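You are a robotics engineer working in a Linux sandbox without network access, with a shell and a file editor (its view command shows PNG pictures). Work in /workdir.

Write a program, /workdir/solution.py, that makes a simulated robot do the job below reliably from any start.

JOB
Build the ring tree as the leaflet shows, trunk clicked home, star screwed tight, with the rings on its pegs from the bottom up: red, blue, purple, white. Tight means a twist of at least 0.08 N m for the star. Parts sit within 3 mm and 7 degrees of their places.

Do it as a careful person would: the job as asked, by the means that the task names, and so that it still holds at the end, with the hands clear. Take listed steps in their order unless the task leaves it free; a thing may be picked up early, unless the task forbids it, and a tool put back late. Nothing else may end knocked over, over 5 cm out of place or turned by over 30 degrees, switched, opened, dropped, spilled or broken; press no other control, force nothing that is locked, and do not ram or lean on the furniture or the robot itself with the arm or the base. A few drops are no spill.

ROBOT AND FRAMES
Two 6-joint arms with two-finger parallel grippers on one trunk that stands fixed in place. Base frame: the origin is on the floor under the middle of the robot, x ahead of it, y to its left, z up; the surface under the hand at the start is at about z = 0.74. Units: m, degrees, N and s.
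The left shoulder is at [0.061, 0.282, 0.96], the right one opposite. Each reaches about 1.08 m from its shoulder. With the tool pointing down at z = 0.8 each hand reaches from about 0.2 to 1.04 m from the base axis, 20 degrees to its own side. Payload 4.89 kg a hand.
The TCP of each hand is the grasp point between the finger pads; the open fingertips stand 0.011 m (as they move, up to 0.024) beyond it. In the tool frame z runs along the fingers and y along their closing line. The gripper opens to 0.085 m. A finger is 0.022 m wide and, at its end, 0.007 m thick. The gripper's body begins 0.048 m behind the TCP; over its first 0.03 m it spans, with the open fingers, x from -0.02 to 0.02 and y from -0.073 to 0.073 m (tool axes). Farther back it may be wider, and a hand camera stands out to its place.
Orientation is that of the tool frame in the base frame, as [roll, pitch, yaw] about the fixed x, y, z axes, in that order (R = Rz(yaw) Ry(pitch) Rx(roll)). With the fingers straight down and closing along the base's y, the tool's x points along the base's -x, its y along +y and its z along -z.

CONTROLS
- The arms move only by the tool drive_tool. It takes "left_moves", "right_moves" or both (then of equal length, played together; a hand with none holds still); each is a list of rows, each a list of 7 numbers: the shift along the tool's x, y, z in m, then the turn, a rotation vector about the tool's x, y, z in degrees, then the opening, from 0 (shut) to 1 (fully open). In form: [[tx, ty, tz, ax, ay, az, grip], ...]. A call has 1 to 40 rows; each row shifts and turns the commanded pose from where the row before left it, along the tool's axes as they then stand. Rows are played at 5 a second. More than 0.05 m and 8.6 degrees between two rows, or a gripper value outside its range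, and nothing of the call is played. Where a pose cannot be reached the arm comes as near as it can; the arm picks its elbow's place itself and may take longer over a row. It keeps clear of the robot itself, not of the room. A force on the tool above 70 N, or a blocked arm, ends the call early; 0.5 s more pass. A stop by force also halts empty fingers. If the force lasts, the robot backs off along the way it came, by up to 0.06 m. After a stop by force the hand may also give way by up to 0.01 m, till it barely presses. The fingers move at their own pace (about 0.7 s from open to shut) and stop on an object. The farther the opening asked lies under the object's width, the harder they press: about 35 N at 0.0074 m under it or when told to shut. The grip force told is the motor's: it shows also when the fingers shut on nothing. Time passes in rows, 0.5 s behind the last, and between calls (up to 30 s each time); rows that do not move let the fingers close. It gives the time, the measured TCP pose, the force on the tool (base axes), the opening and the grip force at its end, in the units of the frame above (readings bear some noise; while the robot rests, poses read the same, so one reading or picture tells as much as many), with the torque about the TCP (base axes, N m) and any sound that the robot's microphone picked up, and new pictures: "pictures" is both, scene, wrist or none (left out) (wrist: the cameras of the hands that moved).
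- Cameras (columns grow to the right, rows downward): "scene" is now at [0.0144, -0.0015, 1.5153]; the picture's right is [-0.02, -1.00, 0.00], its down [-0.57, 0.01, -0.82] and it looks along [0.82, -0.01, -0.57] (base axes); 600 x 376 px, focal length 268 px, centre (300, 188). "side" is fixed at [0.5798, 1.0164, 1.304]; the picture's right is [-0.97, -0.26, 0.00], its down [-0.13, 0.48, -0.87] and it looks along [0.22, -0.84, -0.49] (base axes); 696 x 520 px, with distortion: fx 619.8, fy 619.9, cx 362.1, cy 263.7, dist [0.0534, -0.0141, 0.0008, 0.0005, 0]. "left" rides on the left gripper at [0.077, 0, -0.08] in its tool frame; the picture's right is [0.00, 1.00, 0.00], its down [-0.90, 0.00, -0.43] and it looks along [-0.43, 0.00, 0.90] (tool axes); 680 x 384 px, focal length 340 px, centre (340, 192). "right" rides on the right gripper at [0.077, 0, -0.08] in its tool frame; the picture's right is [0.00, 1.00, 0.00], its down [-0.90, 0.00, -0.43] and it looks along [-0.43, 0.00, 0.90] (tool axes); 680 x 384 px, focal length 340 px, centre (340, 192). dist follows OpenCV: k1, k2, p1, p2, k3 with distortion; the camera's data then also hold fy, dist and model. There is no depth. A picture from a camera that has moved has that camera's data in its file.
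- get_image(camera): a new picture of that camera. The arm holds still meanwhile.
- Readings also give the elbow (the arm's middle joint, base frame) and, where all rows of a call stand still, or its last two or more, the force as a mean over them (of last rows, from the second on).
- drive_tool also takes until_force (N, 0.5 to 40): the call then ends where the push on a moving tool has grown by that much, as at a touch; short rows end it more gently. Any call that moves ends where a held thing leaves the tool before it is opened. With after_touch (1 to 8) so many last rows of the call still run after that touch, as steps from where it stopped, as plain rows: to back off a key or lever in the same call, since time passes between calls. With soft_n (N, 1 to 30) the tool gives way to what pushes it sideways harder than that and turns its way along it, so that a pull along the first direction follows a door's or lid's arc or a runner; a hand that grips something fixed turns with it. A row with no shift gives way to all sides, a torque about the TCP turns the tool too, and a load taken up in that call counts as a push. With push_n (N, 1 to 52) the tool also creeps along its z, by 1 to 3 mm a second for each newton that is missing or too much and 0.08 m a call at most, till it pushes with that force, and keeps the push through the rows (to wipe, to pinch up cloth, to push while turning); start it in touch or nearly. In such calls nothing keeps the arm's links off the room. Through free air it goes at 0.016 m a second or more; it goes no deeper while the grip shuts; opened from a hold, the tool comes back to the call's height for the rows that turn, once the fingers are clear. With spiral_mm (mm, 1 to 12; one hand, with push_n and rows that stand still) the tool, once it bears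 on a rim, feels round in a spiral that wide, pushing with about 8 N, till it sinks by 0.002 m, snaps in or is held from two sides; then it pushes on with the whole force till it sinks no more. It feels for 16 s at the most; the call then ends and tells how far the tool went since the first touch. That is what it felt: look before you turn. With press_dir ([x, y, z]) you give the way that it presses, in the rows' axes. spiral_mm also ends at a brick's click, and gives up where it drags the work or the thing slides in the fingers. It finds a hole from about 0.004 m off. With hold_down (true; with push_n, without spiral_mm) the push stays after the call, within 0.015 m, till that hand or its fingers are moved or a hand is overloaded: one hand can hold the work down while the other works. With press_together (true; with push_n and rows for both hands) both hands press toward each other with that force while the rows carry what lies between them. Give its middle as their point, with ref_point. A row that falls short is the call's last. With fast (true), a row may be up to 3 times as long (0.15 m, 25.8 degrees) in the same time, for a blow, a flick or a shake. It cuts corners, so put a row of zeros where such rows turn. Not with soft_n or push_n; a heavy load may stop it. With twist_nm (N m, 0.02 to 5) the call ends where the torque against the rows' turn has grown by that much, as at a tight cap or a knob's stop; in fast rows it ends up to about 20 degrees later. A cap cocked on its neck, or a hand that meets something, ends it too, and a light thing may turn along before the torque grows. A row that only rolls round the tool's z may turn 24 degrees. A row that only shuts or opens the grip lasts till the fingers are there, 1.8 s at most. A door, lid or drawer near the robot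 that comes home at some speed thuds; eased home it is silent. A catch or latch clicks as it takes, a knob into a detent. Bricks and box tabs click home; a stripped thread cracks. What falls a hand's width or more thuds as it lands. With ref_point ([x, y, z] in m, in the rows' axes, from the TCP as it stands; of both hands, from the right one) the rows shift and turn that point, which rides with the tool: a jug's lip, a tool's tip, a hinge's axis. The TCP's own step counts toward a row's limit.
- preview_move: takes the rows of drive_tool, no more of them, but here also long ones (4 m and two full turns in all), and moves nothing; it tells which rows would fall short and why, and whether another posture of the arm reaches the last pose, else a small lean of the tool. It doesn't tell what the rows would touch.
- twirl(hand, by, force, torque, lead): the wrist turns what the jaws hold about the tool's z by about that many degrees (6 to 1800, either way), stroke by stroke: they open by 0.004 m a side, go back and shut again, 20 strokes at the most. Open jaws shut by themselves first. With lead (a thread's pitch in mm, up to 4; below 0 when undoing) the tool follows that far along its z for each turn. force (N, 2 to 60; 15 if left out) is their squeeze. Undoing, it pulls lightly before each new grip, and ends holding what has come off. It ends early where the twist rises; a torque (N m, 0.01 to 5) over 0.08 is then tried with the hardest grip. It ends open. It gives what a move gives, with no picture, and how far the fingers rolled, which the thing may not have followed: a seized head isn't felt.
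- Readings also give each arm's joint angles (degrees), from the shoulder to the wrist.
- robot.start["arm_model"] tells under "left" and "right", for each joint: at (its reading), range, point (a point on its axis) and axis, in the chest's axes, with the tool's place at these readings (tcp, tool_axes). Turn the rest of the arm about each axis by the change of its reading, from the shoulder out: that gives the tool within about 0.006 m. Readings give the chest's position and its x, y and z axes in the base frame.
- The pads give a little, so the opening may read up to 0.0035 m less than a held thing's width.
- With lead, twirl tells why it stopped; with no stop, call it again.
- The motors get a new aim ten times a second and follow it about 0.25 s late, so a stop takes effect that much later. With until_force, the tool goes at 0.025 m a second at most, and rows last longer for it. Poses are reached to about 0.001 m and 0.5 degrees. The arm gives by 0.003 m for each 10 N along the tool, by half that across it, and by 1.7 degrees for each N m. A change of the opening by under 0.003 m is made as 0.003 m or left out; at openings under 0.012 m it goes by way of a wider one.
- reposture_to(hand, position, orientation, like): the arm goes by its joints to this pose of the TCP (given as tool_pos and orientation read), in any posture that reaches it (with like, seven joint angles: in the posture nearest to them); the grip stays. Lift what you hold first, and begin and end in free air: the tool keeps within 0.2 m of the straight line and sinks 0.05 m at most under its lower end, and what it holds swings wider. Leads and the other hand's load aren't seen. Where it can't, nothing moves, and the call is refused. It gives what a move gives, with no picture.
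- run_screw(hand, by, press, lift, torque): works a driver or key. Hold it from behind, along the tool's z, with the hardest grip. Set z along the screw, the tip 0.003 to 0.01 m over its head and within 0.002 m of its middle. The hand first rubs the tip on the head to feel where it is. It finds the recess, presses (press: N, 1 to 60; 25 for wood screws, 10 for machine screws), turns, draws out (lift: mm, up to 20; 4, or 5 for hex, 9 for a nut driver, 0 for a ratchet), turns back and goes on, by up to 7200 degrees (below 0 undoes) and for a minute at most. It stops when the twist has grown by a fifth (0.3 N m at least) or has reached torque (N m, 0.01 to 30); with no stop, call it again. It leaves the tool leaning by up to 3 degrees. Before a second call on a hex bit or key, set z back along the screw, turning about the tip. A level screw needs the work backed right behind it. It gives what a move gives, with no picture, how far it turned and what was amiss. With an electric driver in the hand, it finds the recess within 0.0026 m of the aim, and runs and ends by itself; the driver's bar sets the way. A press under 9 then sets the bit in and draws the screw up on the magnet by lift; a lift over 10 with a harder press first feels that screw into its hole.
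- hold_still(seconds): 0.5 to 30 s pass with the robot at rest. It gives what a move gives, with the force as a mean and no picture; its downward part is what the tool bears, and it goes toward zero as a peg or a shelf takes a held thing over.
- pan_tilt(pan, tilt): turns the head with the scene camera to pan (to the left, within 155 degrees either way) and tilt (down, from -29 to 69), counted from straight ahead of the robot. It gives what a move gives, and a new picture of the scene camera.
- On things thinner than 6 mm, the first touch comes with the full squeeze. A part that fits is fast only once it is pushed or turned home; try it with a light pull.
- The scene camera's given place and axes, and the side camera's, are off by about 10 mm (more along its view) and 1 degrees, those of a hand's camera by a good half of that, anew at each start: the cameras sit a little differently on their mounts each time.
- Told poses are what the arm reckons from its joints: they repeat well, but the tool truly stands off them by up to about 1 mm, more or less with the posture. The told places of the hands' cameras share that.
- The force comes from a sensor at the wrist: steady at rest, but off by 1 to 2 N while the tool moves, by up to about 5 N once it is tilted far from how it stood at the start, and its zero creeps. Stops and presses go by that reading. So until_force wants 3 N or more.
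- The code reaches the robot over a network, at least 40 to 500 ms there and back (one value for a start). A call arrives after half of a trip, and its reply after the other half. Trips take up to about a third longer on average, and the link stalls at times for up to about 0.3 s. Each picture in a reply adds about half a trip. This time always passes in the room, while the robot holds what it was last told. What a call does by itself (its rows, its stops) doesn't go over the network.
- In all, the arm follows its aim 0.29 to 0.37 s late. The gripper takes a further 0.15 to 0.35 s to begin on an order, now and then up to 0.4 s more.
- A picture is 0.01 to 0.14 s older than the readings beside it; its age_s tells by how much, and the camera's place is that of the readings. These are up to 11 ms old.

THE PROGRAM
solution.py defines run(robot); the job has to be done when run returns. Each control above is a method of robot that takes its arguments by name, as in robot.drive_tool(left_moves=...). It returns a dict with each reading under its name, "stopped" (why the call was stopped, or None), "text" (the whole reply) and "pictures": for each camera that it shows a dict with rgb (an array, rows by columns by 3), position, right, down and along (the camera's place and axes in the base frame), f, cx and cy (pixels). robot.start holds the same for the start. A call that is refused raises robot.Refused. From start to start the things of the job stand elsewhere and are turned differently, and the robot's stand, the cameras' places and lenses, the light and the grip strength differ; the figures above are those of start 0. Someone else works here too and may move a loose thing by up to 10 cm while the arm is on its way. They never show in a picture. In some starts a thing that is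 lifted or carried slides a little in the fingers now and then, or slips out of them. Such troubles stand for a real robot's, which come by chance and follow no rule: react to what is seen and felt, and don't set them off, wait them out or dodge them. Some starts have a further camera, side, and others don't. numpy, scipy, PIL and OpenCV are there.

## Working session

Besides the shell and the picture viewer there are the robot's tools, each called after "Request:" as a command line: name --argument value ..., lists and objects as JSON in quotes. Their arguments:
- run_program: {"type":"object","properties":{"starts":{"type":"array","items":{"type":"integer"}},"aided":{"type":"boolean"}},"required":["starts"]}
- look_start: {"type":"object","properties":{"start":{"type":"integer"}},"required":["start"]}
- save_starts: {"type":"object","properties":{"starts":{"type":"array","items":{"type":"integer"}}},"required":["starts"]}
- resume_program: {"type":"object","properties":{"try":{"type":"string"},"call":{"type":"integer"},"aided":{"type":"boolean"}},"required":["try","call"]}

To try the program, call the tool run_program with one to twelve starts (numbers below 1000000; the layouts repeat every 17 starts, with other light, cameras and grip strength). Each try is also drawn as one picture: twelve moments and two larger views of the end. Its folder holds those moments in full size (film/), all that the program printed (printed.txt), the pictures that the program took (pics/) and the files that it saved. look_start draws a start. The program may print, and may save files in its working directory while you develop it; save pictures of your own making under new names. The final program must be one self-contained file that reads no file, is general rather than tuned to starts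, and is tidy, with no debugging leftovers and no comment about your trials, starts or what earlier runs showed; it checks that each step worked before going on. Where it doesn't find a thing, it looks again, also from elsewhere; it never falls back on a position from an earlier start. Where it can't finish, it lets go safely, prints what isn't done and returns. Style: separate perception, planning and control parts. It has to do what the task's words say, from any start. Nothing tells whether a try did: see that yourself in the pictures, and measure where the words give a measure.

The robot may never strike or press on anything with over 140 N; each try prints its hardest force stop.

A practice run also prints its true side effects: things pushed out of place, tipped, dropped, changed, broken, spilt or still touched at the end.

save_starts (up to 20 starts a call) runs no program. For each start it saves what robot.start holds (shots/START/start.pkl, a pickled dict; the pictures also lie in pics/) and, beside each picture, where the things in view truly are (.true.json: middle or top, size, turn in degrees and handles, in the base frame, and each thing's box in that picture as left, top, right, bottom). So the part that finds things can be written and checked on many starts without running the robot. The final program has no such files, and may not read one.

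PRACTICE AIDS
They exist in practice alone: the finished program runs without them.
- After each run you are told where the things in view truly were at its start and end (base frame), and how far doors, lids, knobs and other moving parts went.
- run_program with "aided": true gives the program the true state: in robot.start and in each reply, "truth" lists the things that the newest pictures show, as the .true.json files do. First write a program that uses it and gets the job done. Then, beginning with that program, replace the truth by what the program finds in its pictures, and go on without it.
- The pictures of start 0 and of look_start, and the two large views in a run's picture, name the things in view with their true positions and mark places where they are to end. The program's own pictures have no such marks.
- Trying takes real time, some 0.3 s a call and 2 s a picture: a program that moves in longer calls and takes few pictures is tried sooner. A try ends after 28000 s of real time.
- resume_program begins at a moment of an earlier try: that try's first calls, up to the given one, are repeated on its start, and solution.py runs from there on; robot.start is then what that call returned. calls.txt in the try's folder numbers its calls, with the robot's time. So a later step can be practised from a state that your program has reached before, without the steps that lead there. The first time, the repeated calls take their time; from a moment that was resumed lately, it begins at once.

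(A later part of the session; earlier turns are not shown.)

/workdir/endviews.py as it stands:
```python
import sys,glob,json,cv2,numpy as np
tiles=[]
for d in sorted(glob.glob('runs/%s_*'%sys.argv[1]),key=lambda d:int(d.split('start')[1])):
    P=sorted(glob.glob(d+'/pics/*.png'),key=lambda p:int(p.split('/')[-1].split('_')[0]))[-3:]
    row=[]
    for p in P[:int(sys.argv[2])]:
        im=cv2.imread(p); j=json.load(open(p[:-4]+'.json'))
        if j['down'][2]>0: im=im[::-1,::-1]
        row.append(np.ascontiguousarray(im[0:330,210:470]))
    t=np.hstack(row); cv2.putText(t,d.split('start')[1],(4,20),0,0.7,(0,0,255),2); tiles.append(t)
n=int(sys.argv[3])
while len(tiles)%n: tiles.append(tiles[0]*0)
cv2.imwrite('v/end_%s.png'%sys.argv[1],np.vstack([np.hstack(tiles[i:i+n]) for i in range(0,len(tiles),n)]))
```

Request:
run_program --starts '[141,142,143,144,145,146,147,148,149,150,151,152]'

```text
start 141: the program ran to its end; ended at 1312 s after 515 calls; force stops 0; side effects: none; picture: runs/039_start141/film.png
truly, at the start (base frame, m): tree base middle [0.762, 0.246, 0.765], turned 111.0 degrees; wooden bead middle [0.801, 0.017, 0.753], turned 103.0 degrees; longest bough middle [0.693, 0.511, 0.757], turned -89.0 degrees; red ring middle [0.66, 0.118, 0.745], turned 84.0 degrees; red ring middle [0.629, 0.178, 0.745], turned 27.0 degrees; wooden bead middle [0.572, 0.187, 0.753], turned 130.0 degrees; long bough middle [0.945, 0.408, 0.757], turned -101.0 degrees; blue ring middle [0.626, -0.234, 0.745], turned -93.0 degrees; blue ring middle [0.932, 0.133, 0.745], turned 26.0 degrees; wooden bead middle [0.613, -0.014, 0.753], turned 167.0 degrees; medium bough middle [0.599, 0.341, 0.757], turned -118.0 degrees; purple ring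 middle [0.827, -0.069, 0.745], turned -92.0 degrees; purple ring middle [0.617, 0.035, 0.745], turned 127.0 degrees; wooden bead middle [0.729, 0.068, 0.753], turned -142.0 degrees; short bough middle [0.747, 0.461, 0.757], turned -86.0 degrees; white ring middle [0.851, -0.019, 0.745], turned 111.0 degrees
truly, at the end (base frame, m): tree base middle [0.762, 0.246, 0.765], turned 110.0 degrees; wooden bead middle [0.761, 0.246, 0.879], turned 124.0 degrees; longest bough middle [0.761, 0.246, 0.833], turned -70.0 degrees; red ring middle [0.795, 0.154, 0.833], turned 88.0 degrees; red ring middle [0.729, 0.337, 0.833], turned 50.0 degrees; wooden bead middle [0.762, 0.247, 0.841], turned 127.0 degrees; long bough middle [0.761, 0.247, 0.871], turned -160.0 degrees; blue ring middle [0.688, 0.22, 0.871], turned -55.0 degrees; blue ring middle [0.834, 0.272, 0.871], turned -106.0 degrees; wooden bead middle [0.762, 0.246, 0.917], turned 171.0 degrees; medium bough middle [0.762, 0.246, 0.909], turned 110.0 degrees; purple ring middle [0.743, 0.3, 0.909], turned -72.0 degrees; purple ring middle [0.782, 0.192, 0.909], turned 147.0 degrees; wooden bead middle [0.761, 0.247, 0.803], turned -138.0 degrees; short bough middle [0.762, 0.246, 0.947], turned 20.0 degrees; white ring middle [0.798, 0.259, 0.947], turned 131.0 degrees
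The ring tree is built, its trunk clicked home and its star tight.

start 142: the program ran to its end; ended at 1427 s after 557 calls; force stops 0; side effects: none; picture: runs/039_start142/film.png
truly, at the start (base frame, m): tree base middle [0.768, 0.21, 0.765], turned 78.0 degrees; wooden bead middle [0.837, 0.012, 0.753], turned -60.0 degrees; longest bough middle [0.699, 0.464, 0.757], turned -91.0 degrees; red ring middle [0.815, 0.067, 0.745], turned 5.0 degrees; red ring middle [0.93, 0.009, 0.745], turned -170.0 degrees; wooden bead middle [0.738, 0.075, 0.753], turned 31.0 degrees; long bough middle [0.868, 0.466, 0.757], turned -82.0 degrees; blue ring middle [0.716, -0.231, 0.745], turned -47.0 degrees; blue ring middle [0.838, -0.038, 0.745], turned -89.0 degrees; wooden bead middle [0.554, 0.132, 0.753], turned 81.0 degrees; medium bough middle [0.591, 0.445, 0.757], turned -139.0 degrees; purple ring middle [0.923, -0.056, 0.745], turned 128.0 degrees; purple ring middle [0.775, 0.011, 0.745], turned 2.0 degrees; wooden bead middle [0.693, -0.074, 0.753], turned -28.0 degrees; short bough middle [0.974, 0.421, 0.757], turned 124.0 degrees; white ring middle [0.673, 0.065, 0.745], turned 169.0 degrees
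truly, at the end (base frame, m): tree base middle [0.768, 0.211, 0.765], turned 78.0 degrees; wooden bead middle [0.768, 0.211, 0.841], turned -57.0 degrees; longest bough middle [0.768, 0.211, 0.833], turned -102.0 degrees; red ring middle [0.79, 0.306, 0.833], turned 2.0 degrees; red ring middle [0.747, 0.116, 0.833], turned -147.0 degrees; wooden bead middle [0.768, 0.21, 0.803], turned 42.0 degrees; long bough middle [0.768, 0.21, 0.871], turned 167.0 degrees; blue ring middle [0.844, 0.193, 0.871], turned 2.0 degrees; blue ring middle [0.692, 0.228, 0.871], turned -87.0 degrees; wooden bead middle [0.768, 0.211, 0.879], turned 77.0 degrees; medium bough middle [0.767, 0.211, 0.909], turned -102.0 degrees; purple ring middle [0.78, 0.267, 0.909], turned 70.0 degrees; purple ring middle [0.754, 0.155, 0.909], turned 26.0 degrees; wooden bead middle [0.768, 0.21, 0.917], turned -11.0 degrees; short bough middle [0.768, 0.21, 0.947], turned 168.0 degrees; white ring middle [0.805, 0.203, 0.947], turned 167.0 degrees
Setback: the purple ring isn't between the fingers.
The ring tree is built, its trunk clicked home and its star tight.

start 143: the program ran to its end; ended at 1691 s after 622 calls; force stops 0; side effects: none; picture: runs/039_start143/film.png
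truly, at the start (base frame, m): tree base middle [0.943, -0.006, 0.765], turned 94.0 degrees; wooden bead middle [0.591, 0.385, 0.753], turned -177.0 degrees; longest bough middle [0.741, 0.532, 0.757], turned -99.0 degrees; red ring middle [0.773, 0.202, 0.745], turned 151.0 degrees; red ring middle [0.814, 0.151, 0.745], turned 149.0 degrees; wooden bead middle [0.785, 0.05, 0.753], turned 126.0 degrees; long bough middle [0.902, 0.535, 0.757], turned 85.0 degrees; blue ring middle [0.832, -0.143, 0.745], turned 151.0 degrees; blue ring middle [0.915, 0.308, 0.745], turned 72.0 degrees; wooden bead middle [0.644, 0.191, 0.753], turned 49.0 degrees; medium bough middle [0.784, 0.326, 0.757], turned 32.0 degrees; purple ring middle [0.655, 0.354, 0.745], turned 122.0 degrees; purple ring middle [0.619, -0.182, 0.745], turned 17.0 degrees; wooden bead middle [0.703, 0.198, 0.753], turned -106.0 degrees; short bough middle [0.82, 0.584, 0.757], turned -76.0 degrees; white ring middle [0.971, 0.378, 0.745], turned -101.0 degrees
truly, at the end (base frame, m): tree base middle [0.752, -0.052, 0.765], turned 92.0 degrees; wooden bead middle [0.753, -0.052, 0.955], turned 145.0 degrees; longest bough middle [0.752, -0.052, 0.833], turned 92.0 degrees; red ring middle [0.754, -0.15, 0.833], turned 123.0 degrees; red ring middle [0.748, 0.046, 0.833], turned 136.0 degrees; wooden bead middle [0.752, -0.052, 0.803], turned 173.0 degrees; long bough middle [0.752, -0.052, 0.871], turned 2.0 degrees; blue ring middle [0.673, -0.055, 0.871], turned -162.0 degrees; blue ring middle [0.83, -0.051, 0.871], turned 45.0 degrees; wooden bead middle [0.751, -0.052, 0.917], turned 18.0 degrees; medium bough middle [0.752, -0.052, 0.909], turned -88.0 degrees; purple ring middle [0.75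, 0.006, 0.909], turned 64.0 degrees; purple ring middle [0.754, -0.11, 0.909], turned 63.0 degrees; wooden bead middle [0.752, -0.052, 0.879], turned -126.0 degrees; short bough middle [0.753, -0.052, 0.947], turned -178.0 degrees; white ring middle [0.716, -0.054, 0.947], turned -126.0 degrees
Setback: the trunk isn't between the fingers.
The ring tree is built, its trunk clicked home and its star tight.

start 144: the program ran to its end; ended at 1430 s after 533 calls; force stops 0; side effects: none; picture: runs/039_start144/film.png
truly, at the start (base frame, m): tree base middle [0.868, 0.207, 0.765], turned -174.0 degrees; wooden bead middle [0.607, 0.32, 0.753], turned 107.0 degrees; longest bough middle [0.72, 0.486, 0.757], turned 94.0 degrees; red ring middle [0.593, 0.238, 0.745], turned 59.0 degrees; red ring middle [0.909, -0.081, 0.745], turned 125.0 degrees; wooden bead middle [0.778, 0.027, 0.753], turned 26.0 degrees; long bough middle [0.897, 0.46, 0.757], turned 100.0 degrees; blue ring middle [0.674, 0.015, 0.745], turned 70.0 degrees; blue ring middle [0.587, -0.016, 0.745], turned -112.0 degrees; wooden bead middle [0.678, -0.037, 0.753], turned -134.0 degrees; medium bough middle [0.636, 0.543, 0.757], turned -87.0 degrees; purple ring middle [0.865, 0.048, 0.745], turned 177.0 degrees; purple ring middle [0.722, 0.078, 0.745], turned 63.0 degrees; wooden bead middle [0.774, -0.085, 0.753], turned 107.0 degrees; short bough middle [0.82, 0.402, 0.757], turned 80.0 degrees; white ring middle [0.721, 0.128, 0.745], turned -150.0 degrees
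truly, at the end (base frame, m): tree base middle [0.819, 0.206, 0.765], turned -175.0 degrees; wooden bead middle [0.819, 0.207, 0.879], turned 78.0 degrees; longest bough middle [0.82, 0.206, 0.833], turned -85.0 degrees; red ring middle [0.812, 0.303, 0.833], turned 48.0 degrees; red ring middle [0.829, 0.109, 0.833], turned 129.0 degrees; wooden bead middle [0.819, 0.207, 0.803], turned 34.0 degrees; long bough middle [0.82, 0.206, 0.871], turned 5.0 degrees; blue ring middle [0.743, 0.2, 0.871], turned 104.0 degrees; blue ring middle [0.898, 0.212, 0.871], turned -116.0 degrees; wooden bead middle [0.819, 0.206, 0.917], turned -116.0 degrees; medium bough middle [0.819, 0.206, 0.909], turned 94.0 degrees; purple ring middle [0.815, 0.263, 0.909], turned 92.0 degrees; purple ring middle [0.823, 0.148, 0.909], turned 35.0 degrees; wooden bead middle [0.82, 0.206, 0.955], turned 124.0 degrees; short bough middle [0.82, 0.206, 0.947], turned -175.0 degrees; white ring middle [0.857, 0.21, 0.947], turned -145.0 degrees
The ring tree is built, its trunk clicked home and its star tight.

start 145: the program ran to its end; ended at 1507 s after 555 calls; force stops 0; side effects: none; picture: runs/039_start145/film.png
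truly, at the start (base frame, m): tree base middle [0.656, 0.22, 0.765], turned -158.0 degrees; wooden bead middle [0.889, 0.307, 0.753], turned -17.0 degrees; longest bough middle [1.013, 0.524, 0.757], turned -94.0 degrees; red ring middle [0.743, -0.041, 0.745], turned 10.0 degrees; red ring middle [0.919, -0.128, 0.745], turned 18.0 degrees; wooden bead middle [0.936, 0.068, 0.753], turned 142.0 degrees; long bough middle [0.947, 0.392, 0.757], turned -88.0 degrees; blue ring middle [0.807, 0.054, 0.745], turned -175.0 degrees; blue ring middle [0.833, 0.198, 0.745], turned -111.0 degrees; wooden bead middle [0.989, 0.043, 0.753], turned 180.0 degrees; medium bough middle [0.82, 0.546, 0.757], turned -28.0 degrees; purple ring middle [0.979, 0.142, 0.745], turned 161.0 degrees; purple ring middle [0.82, 0.13, 0.745], turned 163.0 degrees; wooden bead middle [0.914, -0.053, 0.753], turned 34.0 degrees; short bough middle [0.663, 0.404, 0.757], turned -57.0 degrees; white ring middle [0.882, 0.069, 0.745], turned 138.0 degrees
truly, at the end (base frame, m): tree base middle [0.657, 0.221, 0.765], turned -159.0 degrees; wooden bead middle [0.657, 0.221, 0.803], turned -33.0 degrees; longest bough middle [0.657, 0.221, 0.833], turned -70.0 degrees; red ring middle [0.623, 0.313, 0.833], turned 45.0 degrees; red ring middle [0.69, 0.13, 0.833], turned 34.0 degrees; wooden bead middle [0.658, 0.221, 0.841], turned 171.0 degrees; long bough middle [0.657, 0.221, 0.871], turned 21.0 degrees; blue ring middle [0.73, 0.248, 0.871], turned -101.0 degrees; blue ring middle [0.584, 0.193, 0.871], turned 133.0 degrees; wooden bead middle [0.657, 0.221, 0.917], turned -146.0 degrees; medium bough middle [0.657, 0.221, 0.909], turned -70.0 degrees; purple ring middle [0.639,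 0.276, 0.909], turned 171.0 degrees; purple ring middle [0.678, 0.167, 0.909], turned 138.0 degrees; wooden bead middle [0.657, 0.221, 0.879], turned 63.0 degrees; short bough middle [0.657, 0.221, 0.947], turned 21.0 degrees; white ring middle [0.693, 0.234, 0.947], turned -159.0 degrees
Setback: the red ring isn't between the fingers.
The ring tree is built, its trunk clicked home and its star tight.

start 146: the program ran to its end; ended at 1923 s after 675 calls; force stops 0; side effects: none; picture: runs/039_start146/film.png
truly, at the start (base frame, m): tree base middle [0.742, 0.158, 0.765], turned -83.0 degrees; wooden bead middle [0.94, 0.108, 0.753], turned 19.0 degrees; longest bough middle [0.714, 0.447, 0.757], turned -68.0 degrees; red ring middle [0.652, -0.02, 0.745], turned -34.0 degrees; red ring middle [0.856, 0.037, 0.745], turned -50.0 degrees; wooden bead middle [0.574, -0.044, 0.753], turned 7.0 degrees; long bough middle [0.833, 0.358, 0.757], turned 92.0 degrees; blue ring middle [0.987, -0.092, 0.745], turned -81.0 degrees; blue ring middle [0.615, 0.159, 0.745], turned 177.0 degrees; wooden bead middle [0.926, -0.184, 0.753], turned -147.0 degrees; medium bough middle [0.602, 0.398, 0.757], turned 76.0 degrees; purple ring middle [0.669, 0.031, 0.745], turned 46.0 degrees; purple ring middle [0.824, -0.113, 0.745], turned -53.0 degrees; wooden bead middle [0.761, -0.129, 0.753], turned 166.0 degrees; short bough middle [0.967, 0.503, 0.757], turned 171.0 degrees; white ring middle [0.92, 0.042, 0.745], turned -126.0 degrees
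truly, at the end (base frame, m): tree base middle [0.741, 0.157, 0.765], turned -85.0 degrees; wooden bead middle [0.742, 0.157, 0.841], turned 20.0 degrees; longest bough middle [0.741, 0.156, 0.833], turned -85.0 degrees; red ring middle [0.749, 0.059, 0.833], turned -44.0 degrees; red ring middle [0.734, 0.254, 0.833], turned -45.0 degrees; wooden bead middle [0.74, 0.157, 0.879], turned 33.0 degrees; long bough middle [0.742, 0.157, 0.871], turned 5.0 degrees; blue ring middle [0.819, 0.164, 0.871], turned -15.0 degrees; blue ring middle [0.665, 0.149, 0.871], turned 171.0 degrees; wooden bead middle [0.741, 0.157, 0.955], turned -114.0 degrees; medium bough middle [0.742, 0.156, 0.909], turned 95.0 degrees; purple ring middle [0.747, 0.099, 0.909], turned 6.0 degrees; purple ring middle [0.738, 0.214, 0.909], turned -75.0 degrees; wooden bead middle [0.741, 0.156, 0.917], turned -169.0 degrees; short bough middle [0.741, 0.157, 0.947], turned -175.0 degrees; white ring middle [0.78, 0.16, 0.947], turned -130.0 degrees
Setback: a move of the left hand was stopped: stopped in row 7 (left hand): the held thing left the tool; the commanded pose is now the measured one.
Setback: a move of the left hand was stopped: stopped in row 7 (left hand): the held thing left the tool; the commanded pose is now the measured one.
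Setback: a move of the right hand was stopped: stopped in row 7 (right hand): the held thing left the tool; the commanded pose is now the measured one.
Setback: a move of the left hand was stopped: stopped in row 7 (left hand): the held thing left the tool; the commanded pose is now the measured one.
The ring tree is built, its trunk clicked home and its star tight.

start 147: the program ran to its end; ended at 1585 s after 553 calls; force stops 0; side effects: none; picture: runs/039_start147/film.png
truly, at the start (base frame, m): tree base middle [0.769, 0.014, 0.765], turned 160.0 degrees; wooden bead middle [0.623, 0.17, 0.753], turned 54.0 degrees; longest bough middle [0.807, 0.328, 0.757], turned -93.0 degrees; red ring middle [0.952, 0.136, 0.745], turned 155.0 degrees; red ring middle [0.877, -0.12, 0.745], turned 42.0 degrees; wooden bead middle [0.757, -0.215, 0.753], turned 65.0 degrees; long bough middle [0.91, 0.327, 0.757], turned 100.0 degrees; blue ring middle [0.696, -0.126, 0.745], turned 42.0 degrees; blue ring middle [0.914, -0.212, 0.745], turned -96.0 degrees; wooden bead middle [0.589, 0.068, 0.753], turned -71.0 degrees; medium bough middle [0.612, 0.314, 0.757], turned -89.0 degrees; purple ring middle [0.925, 0.038, 0.745], turned 83.0 degrees; purple ring middle [0.834, -0.297, 0.745], turned -4.0 degrees; wooden bead middle [0.643, 0.014, 0.753], turned -11.0 degrees; short bough middle [0.909, 0.187, 0.757], turned 5.0 degrees; white ring middle [0.735, 0.178, 0.745], turned -121.0 degrees
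truly, at the end (base frame, m): tree base middle [0.769, 0.014, 0.765], turned 160.0 degrees; wooden bead middle [0.769, 0.014, 0.879], turned 49.0 degrees; longest bough middle [0.769, 0.014, 0.833], turned 70.0 degrees; red ring middle [0.736, -0.079, 0.833], turned 180.0 degrees; red ring middle [0.803, 0.106, 0.833], turned 53.0 degrees; wooden bead middle [0.769, 0.014, 0.917], turned 72.0 degrees; long bough middle [0.77, 0.014, 0.871], turned 160.0 degrees; blue ring middle [0.698, 0.041, 0.871], turned 53.0 degrees; blue ring middle [0.844, -0.012, 0.871], turned -78.0 degrees; wooden bead middle [0.769, 0.014, 0.841], turned -55.0 degrees; medium bough middle [0.769, 0.014, 0.909], turned -110.0 degrees; purple ring middle [0.751, -0.04, 0.909], turned 150.0 degrees; purple ring middle [0.789, 0.069, 0.909], turned 56.0 degrees; wooden bead middle [0.77, 0.014, 0.803], turned -18.0 degrees; short bough middle [0.769, 0.015, 0.947], turned -20.0 degrees; white ring middle [0.804, 0.002, 0.947], turned -120.0 degrees
Setback: the bead isn't between the fingers.
The ring tree is built, its trunk clicked home and its star tight.

start 148: the program ran to its end; ended at 1633 s after 663 calls; force stops 0; side effects: none; picture: runs/039_start148/film.png
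truly, at the start (base frame, m): tree base middle [0.904, 0.14, 0.765], turned 29.0 degrees; wooden bead middle [0.581, 0.016, 0.753], turned -122.0 degrees; longest bough middle [0.752, 0.508, 0.757], turned -124.0 degrees; red ring middle [0.717, -0.09, 0.745], turned 98.0 degrees; red ring middle [0.863, 0.004, 0.745], turned -156.0 degrees; wooden bead middle [0.685, 0.188, 0.753], turned 167.0 degrees; long bough middle [0.88, 0.408, 0.757], turned 100.0 degrees; blue ring middle [0.798, -0.266, 0.745], turned 77.0 degrees; blue ring middle [0.808, -0.005, 0.745], turned -148.0 degrees; wooden bead middle [0.71, -0.149, 0.753], turned -127.0 degrees; medium bough middle [0.717, 0.318, 0.757], turned 38.0 degrees; purple ring middle [1.005, -0.11, 0.745], turned 161.0 degrees; purple ring middle [0.708, -0.246, 0.745], turned 53.0 degrees; wooden bead middle [0.569, 0.202, 0.753], turned -110.0 degrees; short bough middle [0.966, 0.423, 0.757], turned 73.0 degrees; white ring middle [0.955, -0.101, 0.745], turned 162.0 degrees
truly, at the end (base frame, m): tree base middle [0.807, 0.172, 0.765], turned 28.0 degrees; wooden bead middle [0.808, 0.171, 0.917], turned -117.0 degrees; longest bough middle [0.808, 0.172, 0.833], turned -152.0 degrees; red ring middle [0.722, 0.125, 0.833], turned 112.0 degrees; red ring middle [0.895, 0.217, 0.833], turned 179.0 degrees; wooden bead middle [0.808, 0.172, 0.803], turned 161.0 degrees; long bough middle [0.807, 0.172, 0.871], turned 119.0 degrees; blue ring middle [0.846, 0.105, 0.871], turned 123.0 degrees; blue ring middle [0.771, 0.24, 0.871], turned -135.0 degrees; wooden bead middle [0.808, 0.172, 0.955], turned -123.0 degrees; medium bough middle [0.807, 0.172, 0.909], turned -151.0 degrees; purple ring middle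 [0.755, 0.144, 0.909], turned 174.0 degrees; purple ring middle [0.859, 0.2, 0.909], turned 108.0 degrees; wooden bead middle [0.807, 0.172, 0.879], turned -124.0 degrees; short bough middle [0.808, 0.172, 0.947], turned -61.0 degrees; white ring middle [0.79, 0.204, 0.947], turned 145.0 degrees
Setback: a move of the right hand was stopped: stopped in row 9 (right hand): the held thing left the tool; the commanded pose is now the measured one.
The ring tree is built, its trunk clicked home and its star tight.

start 149: the program ran to its end; ended at 1608 s after 685 calls; force stops 0; side effects: none; picture: runs/039_start149/film.png
truly, at the start (base frame, m): tree base middle [0.8, 0.28, 0.765], turned 5.0 degrees; wooden bead middle [0.954, 0.106, 0.753], turned -68.0 degrees; longest bough middle [0.758, 0.579, 0.757], turned -89.0 degrees; red ring middle [0.763, 0.401, 0.745], turned -130.0 degrees; red ring middle [0.633, 0.086, 0.745], turned 164.0 degrees; wooden bead middle [0.692, -0.062, 0.753], turned -41.0 degrees; long bough middle [0.911, 0.506, 0.757], turned -12.0 degrees; blue ring middle [0.672, -0.175, 0.745], turned 28.0 degrees; blue ring middle [0.869, 0.067, 0.745], turned 23.0 degrees; wooden bead middle [0.579, -0.065, 0.753], turned 114.0 degrees; medium bough middle [0.648, 0.53, 0.757], turned -93.0 degrees; purple ring middle [0.973, 0.196, 0.745], turned 35.0 degrees; purple ring middle [0.724, -0.129, 0.745], turned -33.0 degrees; wooden bead middle [0.915, 0.228, 0.753], turned 59.0 degrees; short bough middle [0.955, 0.339, 0.757], turned -51.0 degrees; white ring middle [0.631, 0.254, 0.745], turned -81.0 degrees
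truly, at the end (base frame, m): tree base middle [0.8, 0.281, 0.765], turned 4.0 degrees; wooden bead middle [0.8, 0.281, 0.841], turned -85.0 degrees; longest bough middle [0.8, 0.281, 0.833], turned 94.0 degrees; red ring middle [0.794, 0.378, 0.833], turned -47.0 degrees; red ring middle [0.808, 0.183, 0.833], turned 169.0 degrees; wooden bead middle [0.8, 0.281, 0.917], turned 4.0 degrees; long bough middle [0.8, 0.28, 0.871], turned 4.0 degrees; blue ring middle [0.877, 0.285, 0.871], turned 66.0 degrees; blue ring middle [0.722, 0.275, 0.871], turned -18.0 degrees; wooden bead middle [0.8, 0.28, 0.955], turned 152.0 degrees; medium bough middle [0.8, 0.281, 0.909], turned 94.0 degrees; purple ring middle [0.796, 0.338, 0.909], turned 21.0 degrees; purple ring middle [0.804, 0.224, 0.909], turned -56.0 degrees; wooden bead middle [0.799, 0.281, 0.803], turned 28.0 degrees; short bough middle [0.8, 0.281, 0.947], turned 4.0 degrees; white ring middle [0.838, 0.284, 0.947], turned -85.0 degrees
Setback: a move of the left hand was stopped: stopped in row 7 (left hand): the held thing left the tool; the commanded pose is now the measured one.
Setback: a move of the left hand was stopped: stopped in row 19 (left hand): the held thing left the tool; the commanded pose is now the measured one.
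Setback: a move of the left hand was stopped: stopped in row 7 (left hand): the held thing left the tool; the commanded pose is now the measured one.
Setback: the medium bough isn't where it was.
Setback: a move of the left hand was stopped: stopped in row 13 (left hand): the held thing left the tool; the commanded pose is now the measured one.
The ring tree is built, its trunk clicked home and its star tight.

start 150: the program ran to its end; ended at 1492 s after 588 calls; force stops 0; side effects: none; picture: runs/039_start150/film.png
truly, at the start (base frame, m): tree base middle [0.902, 0.104, 0.765], turned 87.0 degrees; wooden bead middle [0.608, 0.118, 0.753], turned 69.0 degrees; longest bough middle [0.766, 0.423, 0.757], turned 95.0 degrees; red ring middle [0.704, -0.231, 0.745], turned 69.0 degrees; red ring middle [0.883, -0.247, 0.745], turned 60.0 degrees; wooden bead middle [0.8, 0.257, 0.753], turned 29.0 degrees; long bough middle [0.938, 0.311, 0.757], turned -108.0 degrees; blue ring middle [0.702, 0.048, 0.745], turned 22.0 degrees; blue ring middle [0.824, -0.115, 0.745], turned -152.0 degrees; wooden bead middle [0.723, -0.154, 0.753], turned 110.0 degrees; medium bough middle [0.623, 0.271, 0.757], turned 84.0 degrees; purple ring middle [0.724, 0.1, 0.745], turned 81.0 degrees; purple ring middle [0.96, -0.087, 0.745], turned -12.0 degrees; wooden bead middle [0.658, 0.103, 0.753], turned 2.0 degrees; short bough middle [0.845, 0.358, 0.757], turned -74.0 degrees; white ring middle [0.798, 0.019, 0.745], turned 80.0 degrees
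truly, at the end (base frame, m): tree base middle [0.803, 0.145, 0.765], turned 87.0 degrees; wooden bead middle [0.803, 0.144, 0.879], turned 71.0 degrees; longest bough middle [0.804, 0.145, 0.833], turned -93.0 degrees; red ring middle [0.808, 0.243, 0.833], turned 86.0 degrees; red ring middle [0.798, 0.047, 0.833], turned 86.0 degrees; wooden bead middle [0.802, 0.145, 0.803], turned 56.0 degrees; long bough middle [0.804, 0.145, 0.871], turned 177.0 degrees; blue ring middle [0.726, 0.15, 0.871], turned 25.0 degrees; blue ring middle [0.883, 0.14, 0.871], turned -168.0 degrees; wooden bead middle [0.803, 0.144, 0.917], turned 116.0 degrees; medium bough middle [0.804, 0.145, 0.909], turned 87.0 degrees; purple ring middle [0.8, 0.087, 0.909], turned 27.0 degrees; purple ring middle [0.807, 0.202, 0.909], turned -91.0 degrees; wooden bead middle [0.802, 0.145, 0.841], turned 15.0 degrees; short bough middle [0.803, 0.145, 0.947], turned -3.0 degrees; white ring middle [0.842, 0.143, 0.947], turned -4.0 degrees
Setback: the medium bough isn't where it was.
The ring tree is built, its trunk clicked home and its star tight.

start 151: the program ran to its end; ended at 1781 s after 685 calls; force stops 0; side effects: none; picture: runs/039_start151/film.png
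truly, at the start (base frame, m): tree base middle [0.84, 0.214, 0.765], turned 168.0 degrees; wooden bead middle [0.818, 0.358, 0.753], turned 23.0 degrees; longest bough middle [0.787, 0.576, 0.757], turned -112.0 degrees; red ring middle [0.993, 0.261, 0.745], turned -171.0 degrees; red ring middle [0.861, 0.079, 0.745], turned 133.0 degrees; wooden bead middle [0.629, 0.111, 0.753], turned 49.0 degrees; long bough middle [1.031, 0.57, 0.757], turned -45.0 degrees; blue ring middle [0.797, -0.258, 0.745], turned -146.0 degrees; blue ring middle [0.698, 0.12, 0.745], turned 146.0 degrees; wooden bead middle [0.796, 0.063, 0.753], turned 152.0 degrees; medium bough middle [0.607, 0.397, 0.757], turned 71.0 degrees; purple ring middle [0.624, 0.058, 0.745], turned 6.0 degrees; purple ring middle [0.901, -0.069, 0.745], turned 154.0 degrees; wooden bead middle [0.965, 0.003, 0.753], turned -127.0 degrees; short bough middle [0.953, 0.353, 0.757], turned -173.0 degrees; white ring middle [0.662, 0.287, 0.745], turned -6.0 degrees
truly, at the end (base frame, m): tree base middle [0.84, 0.214, 0.765], turned 168.0 degrees; wooden bead middle [0.839, 0.214, 0.803], turned 10.0 degrees; longest bough middle [0.84, 0.214, 0.833], turned 77.0 degrees; red ring middle [0.862, 0.31, 0.833], turned -127.0 degrees; red ring middle [0.819, 0.119, 0.833], turned 88.0 degrees; wooden bead middle [0.839, 0.214, 0.879], turned 52.0 degrees; long bough middle [0.84, 0.214, 0.871], turned -12.0 degrees; blue ring middle [0.917, 0.197, 0.871], turned -82.0 degrees; blue ring middle [0.765, 0.231, 0.871], turned 149.0 degrees; wooden bead middle [0.84, 0.215, 0.841], turned 145.0 degrees; medium bough middle [0.84, 0.214, 0.909], turned -103.0 degrees; purple ring middle [0.827, 0.157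, 0.909], turned 48.0 degrees; purple ring middle [0.852, 0.271, 0.909], turned 111.0 degrees; wooden bead middle [0.839, 0.214, 0.917], turned -111.0 degrees; short bough middle [0.84, 0.214, 0.947], turned 168.0 degrees; white ring middle [0.877, 0.207, 0.947], turned -12.0 degrees
Setback: a move of the left hand was stopped: stopped in row 16 (left hand): the held thing left the tool; the commanded pose is now the measured one.
Setback: a move of the left hand was stopped: stopped in row 8 (left hand): the held thing left the tool; the commanded pose is now the measured one.
Setback: a move of the left hand was stopped: stopped in row 8 (left hand): the held thing left the tool; the commanded pose is now the measured one.
Setback: a move of the right hand was stopped: stopped in row 5 (right hand): the held thing left the tool; the commanded pose is now the measured one.
The ring tree is built, its trunk clicked home and its star tight.

start 152: the program ran to its end; ended at 1422 s after 562 calls; force stops 0; side effects: none; picture: runs/039_start152/film.png
truly, at the start (base frame, m): tree base middle [0.847, 0.301, 0.765], turned -92.0 degrees; wooden bead middle [0.97, 0.324, 0.753], turned 69.0 degrees; longest bough middle [0.763, 0.554, 0.757], turned -77.0 degrees; red ring middle [0.675, 0.151, 0.745], turned -115.0 degrees; red ring middle [0.952, 0.183, 0.745], turned 62.0 degrees; wooden bead middle [0.731, 0.183, 0.753], turned -135.0 degrees; long bough middle [0.966, 0.542, 0.757], turned -112.0 degrees; blue ring middle [0.848, 0.03, 0.745], turned -102.0 degrees; blue ring middle [0.883, 0.08, 0.745], turned 106.0 degrees; wooden bead middle [0.633, -0.023, 0.753], turned -4.0 degrees; medium bough middle [0.654, 0.6, 0.757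], turned -75.0 degrees; purple ring middle [0.994, 0.256, 0.745], turned 82.0 degrees; purple ring middle [0.637, 0.062, 0.745], turned -7.0 degrees; wooden bead middle [0.889, 0.192, 0.753], turned -24.0 degrees; short bough middle [0.85, 0.631, 0.757], turned -79.0 degrees; white ring middle [0.625, 0.197, 0.745], turned -23.0 degrees
truly, at the end (base frame, m): tree base middle [0.847, 0.302, 0.765], turned -93.0 degrees; wooden bead middle [0.847, 0.302, 0.841], turned 132.0 degrees; longest bough middle [0.847, 0.302, 0.833], turned 87.0 degrees; red ring middle [0.843, 0.204, 0.833], turned -118.0 degrees; red ring middle [0.851, 0.4, 0.833], turned 57.0 degrees; wooden bead middle [0.847, 0.302, 0.879], turned -128.0 degrees; long bough middle [0.847, 0.302, 0.871], turned 177.0 degrees; blue ring middle [0.925, 0.298, 0.871], turned -63.0 degrees; blue ring middle [0.77, 0.306, 0.871], turned 119.0 degrees; wooden bead middle [0.846, 0.302, 0.917], turned 25.0 degrees; medium bough middle [0.847, 0.302, 0.909], turned 87.0 degrees; purple ring middle [0.851, 0.359, 0.909], turned 64.0 degrees; purple ring middle [0.845, 0.244, 0.909], turned -56.0 degrees; wooden bead middle [0.847, 0.302, 0.803], turned -21.0 degrees; short bough middle [0.848, 0.302, 0.947], turned 177.0 degrees; white ring middle [0.811, 0.304, 0.947], turned -10.0 degrees
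Setback: the long bough isn't between the fingers.
The ring tree is built, its trunk clicked home and its star tight.
```

```bash
cd /workdir && cmp solution.py runs/039_start152/solution.py && cmp solution.py core.py && echo "same file as tried" && python3 endviews.py 039 2 3 && grep -c "left the tool" runs/039_*/printed.txt && python3 - <<'EOF'
import glob,cv2,numpy as np
T=[]
for d in sorted(glob.glob('runs/039_*')):
    im=cv2.imread(sorted(glob.glob(d+'/film/11_*'))[0]); im=cv2.resize(im,(480,300)); cv2.putText(im,d[-3:],(4,20),0,0.7,(0,0,255),2); T.append(im)
cv2.imwrite('v/last_039.png',np.vstack([np.hstack(T[i:i+3]) for i in range(0,12,3)]))
EOF
```

```text
same file as tried
runs/039_start141/printed.txt:0
runs/039_start142/printed.txt:0
runs/039_start143/printed.txt:0
runs/039_start144/printed.txt:0
runs/039_start145/printed.txt:0
runs/039_start146/printed.txt:4
runs/039_start147/printed.txt:0
runs/039_start148/printed.txt:1
runs/039_start149/printed.txt:4
runs/039_start150/printed.txt:0
runs/039_start151/printed.txt:4
runs/039_start152/printed.txt:0
```

View /workdir/v/end_039.png

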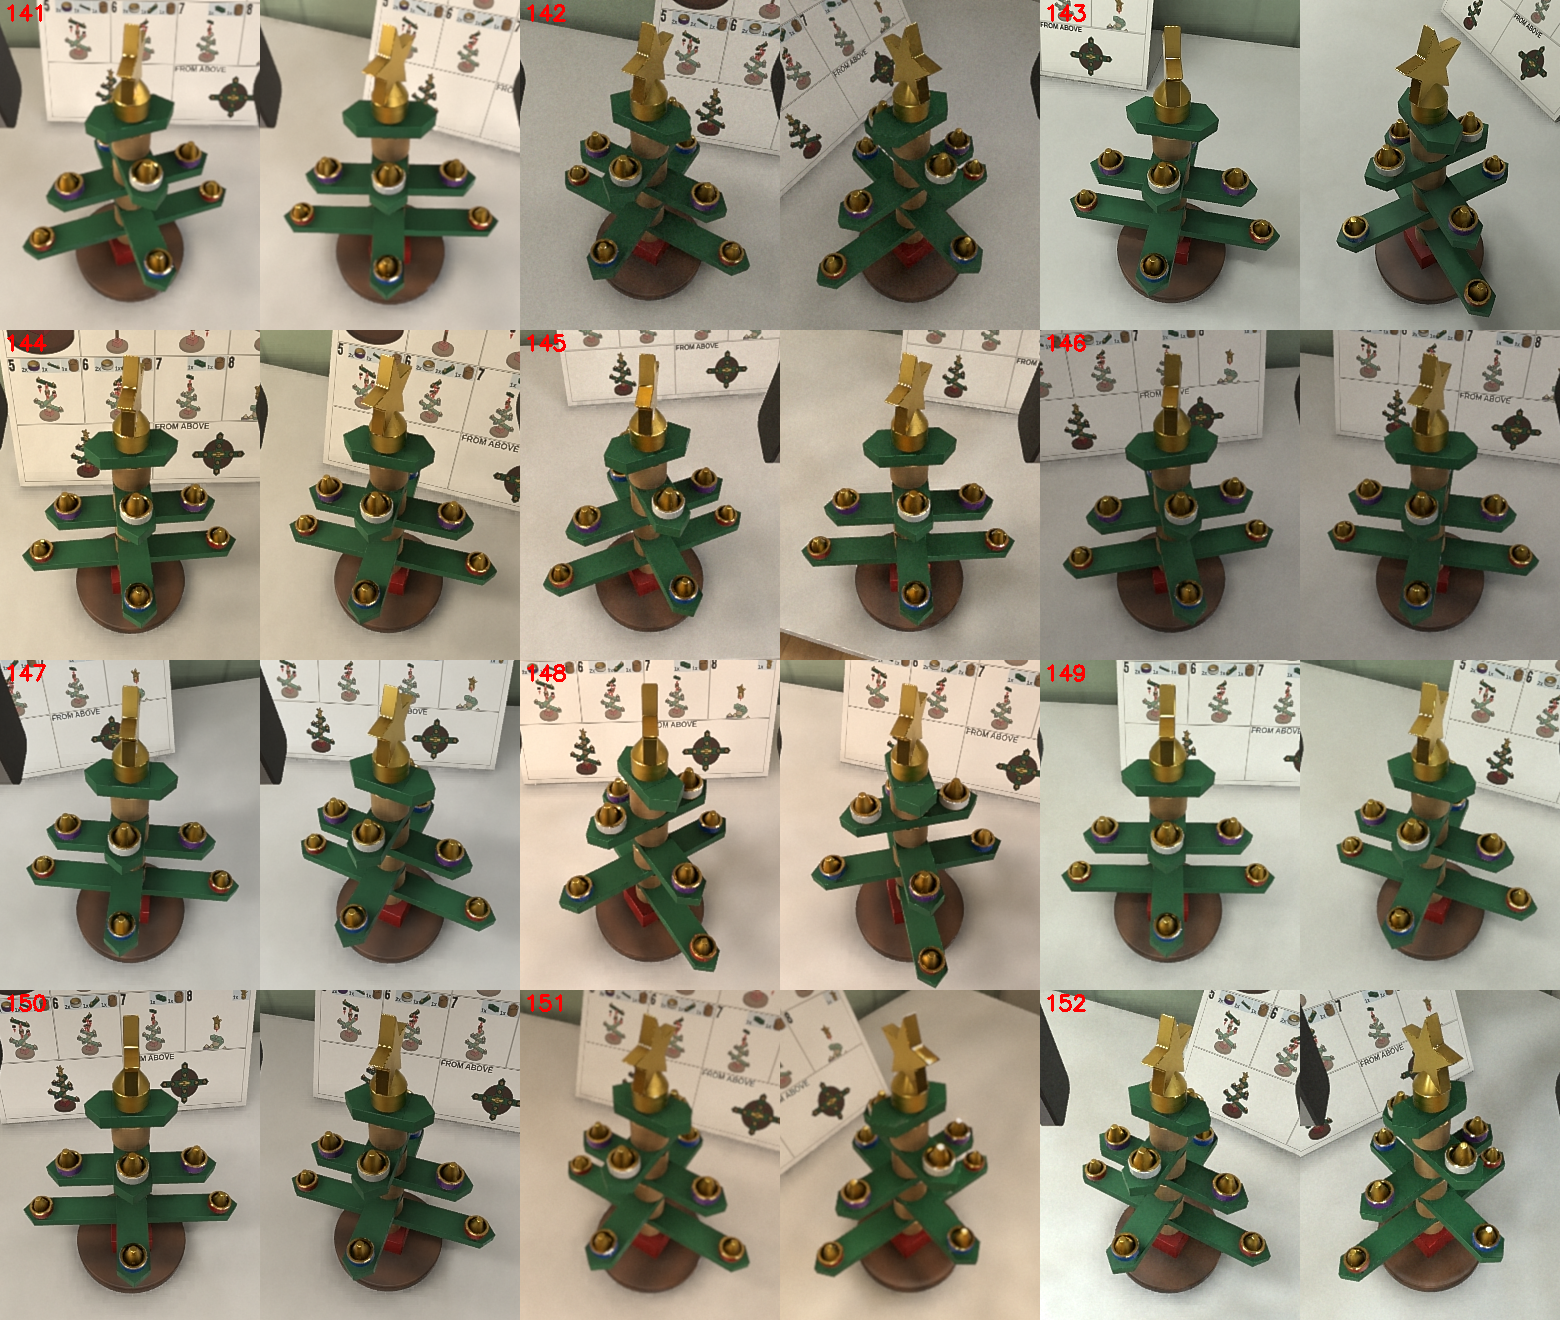

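View /workdir/v/last_039.png

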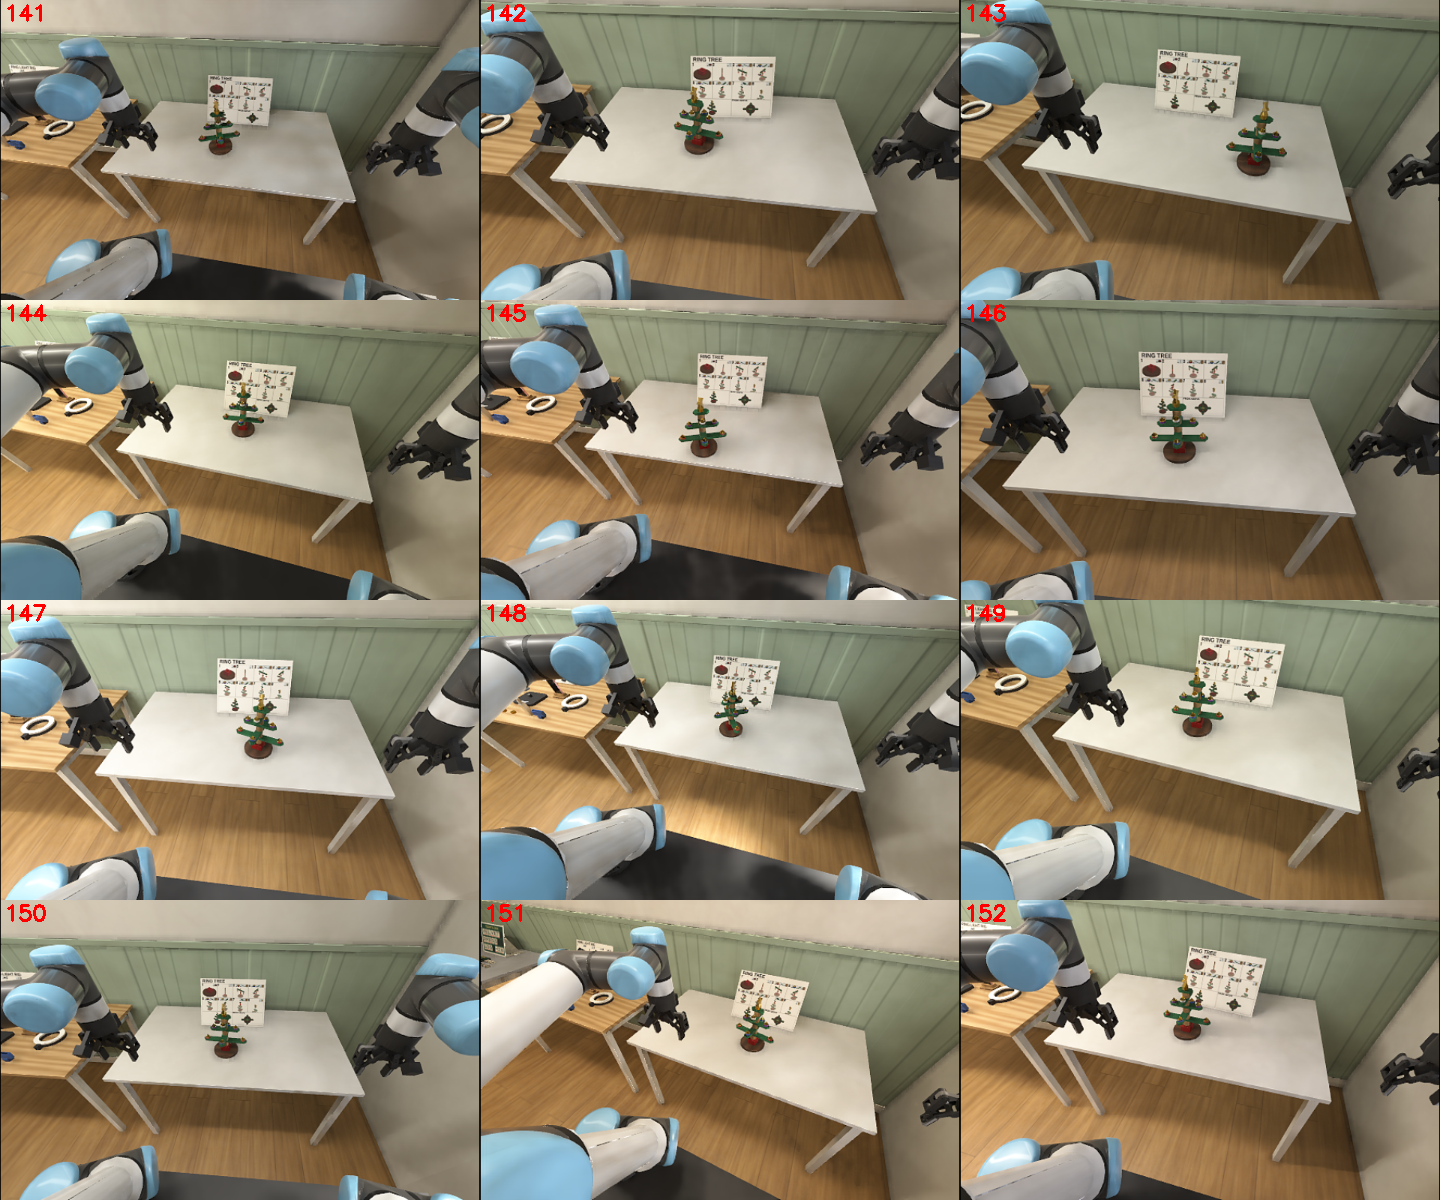

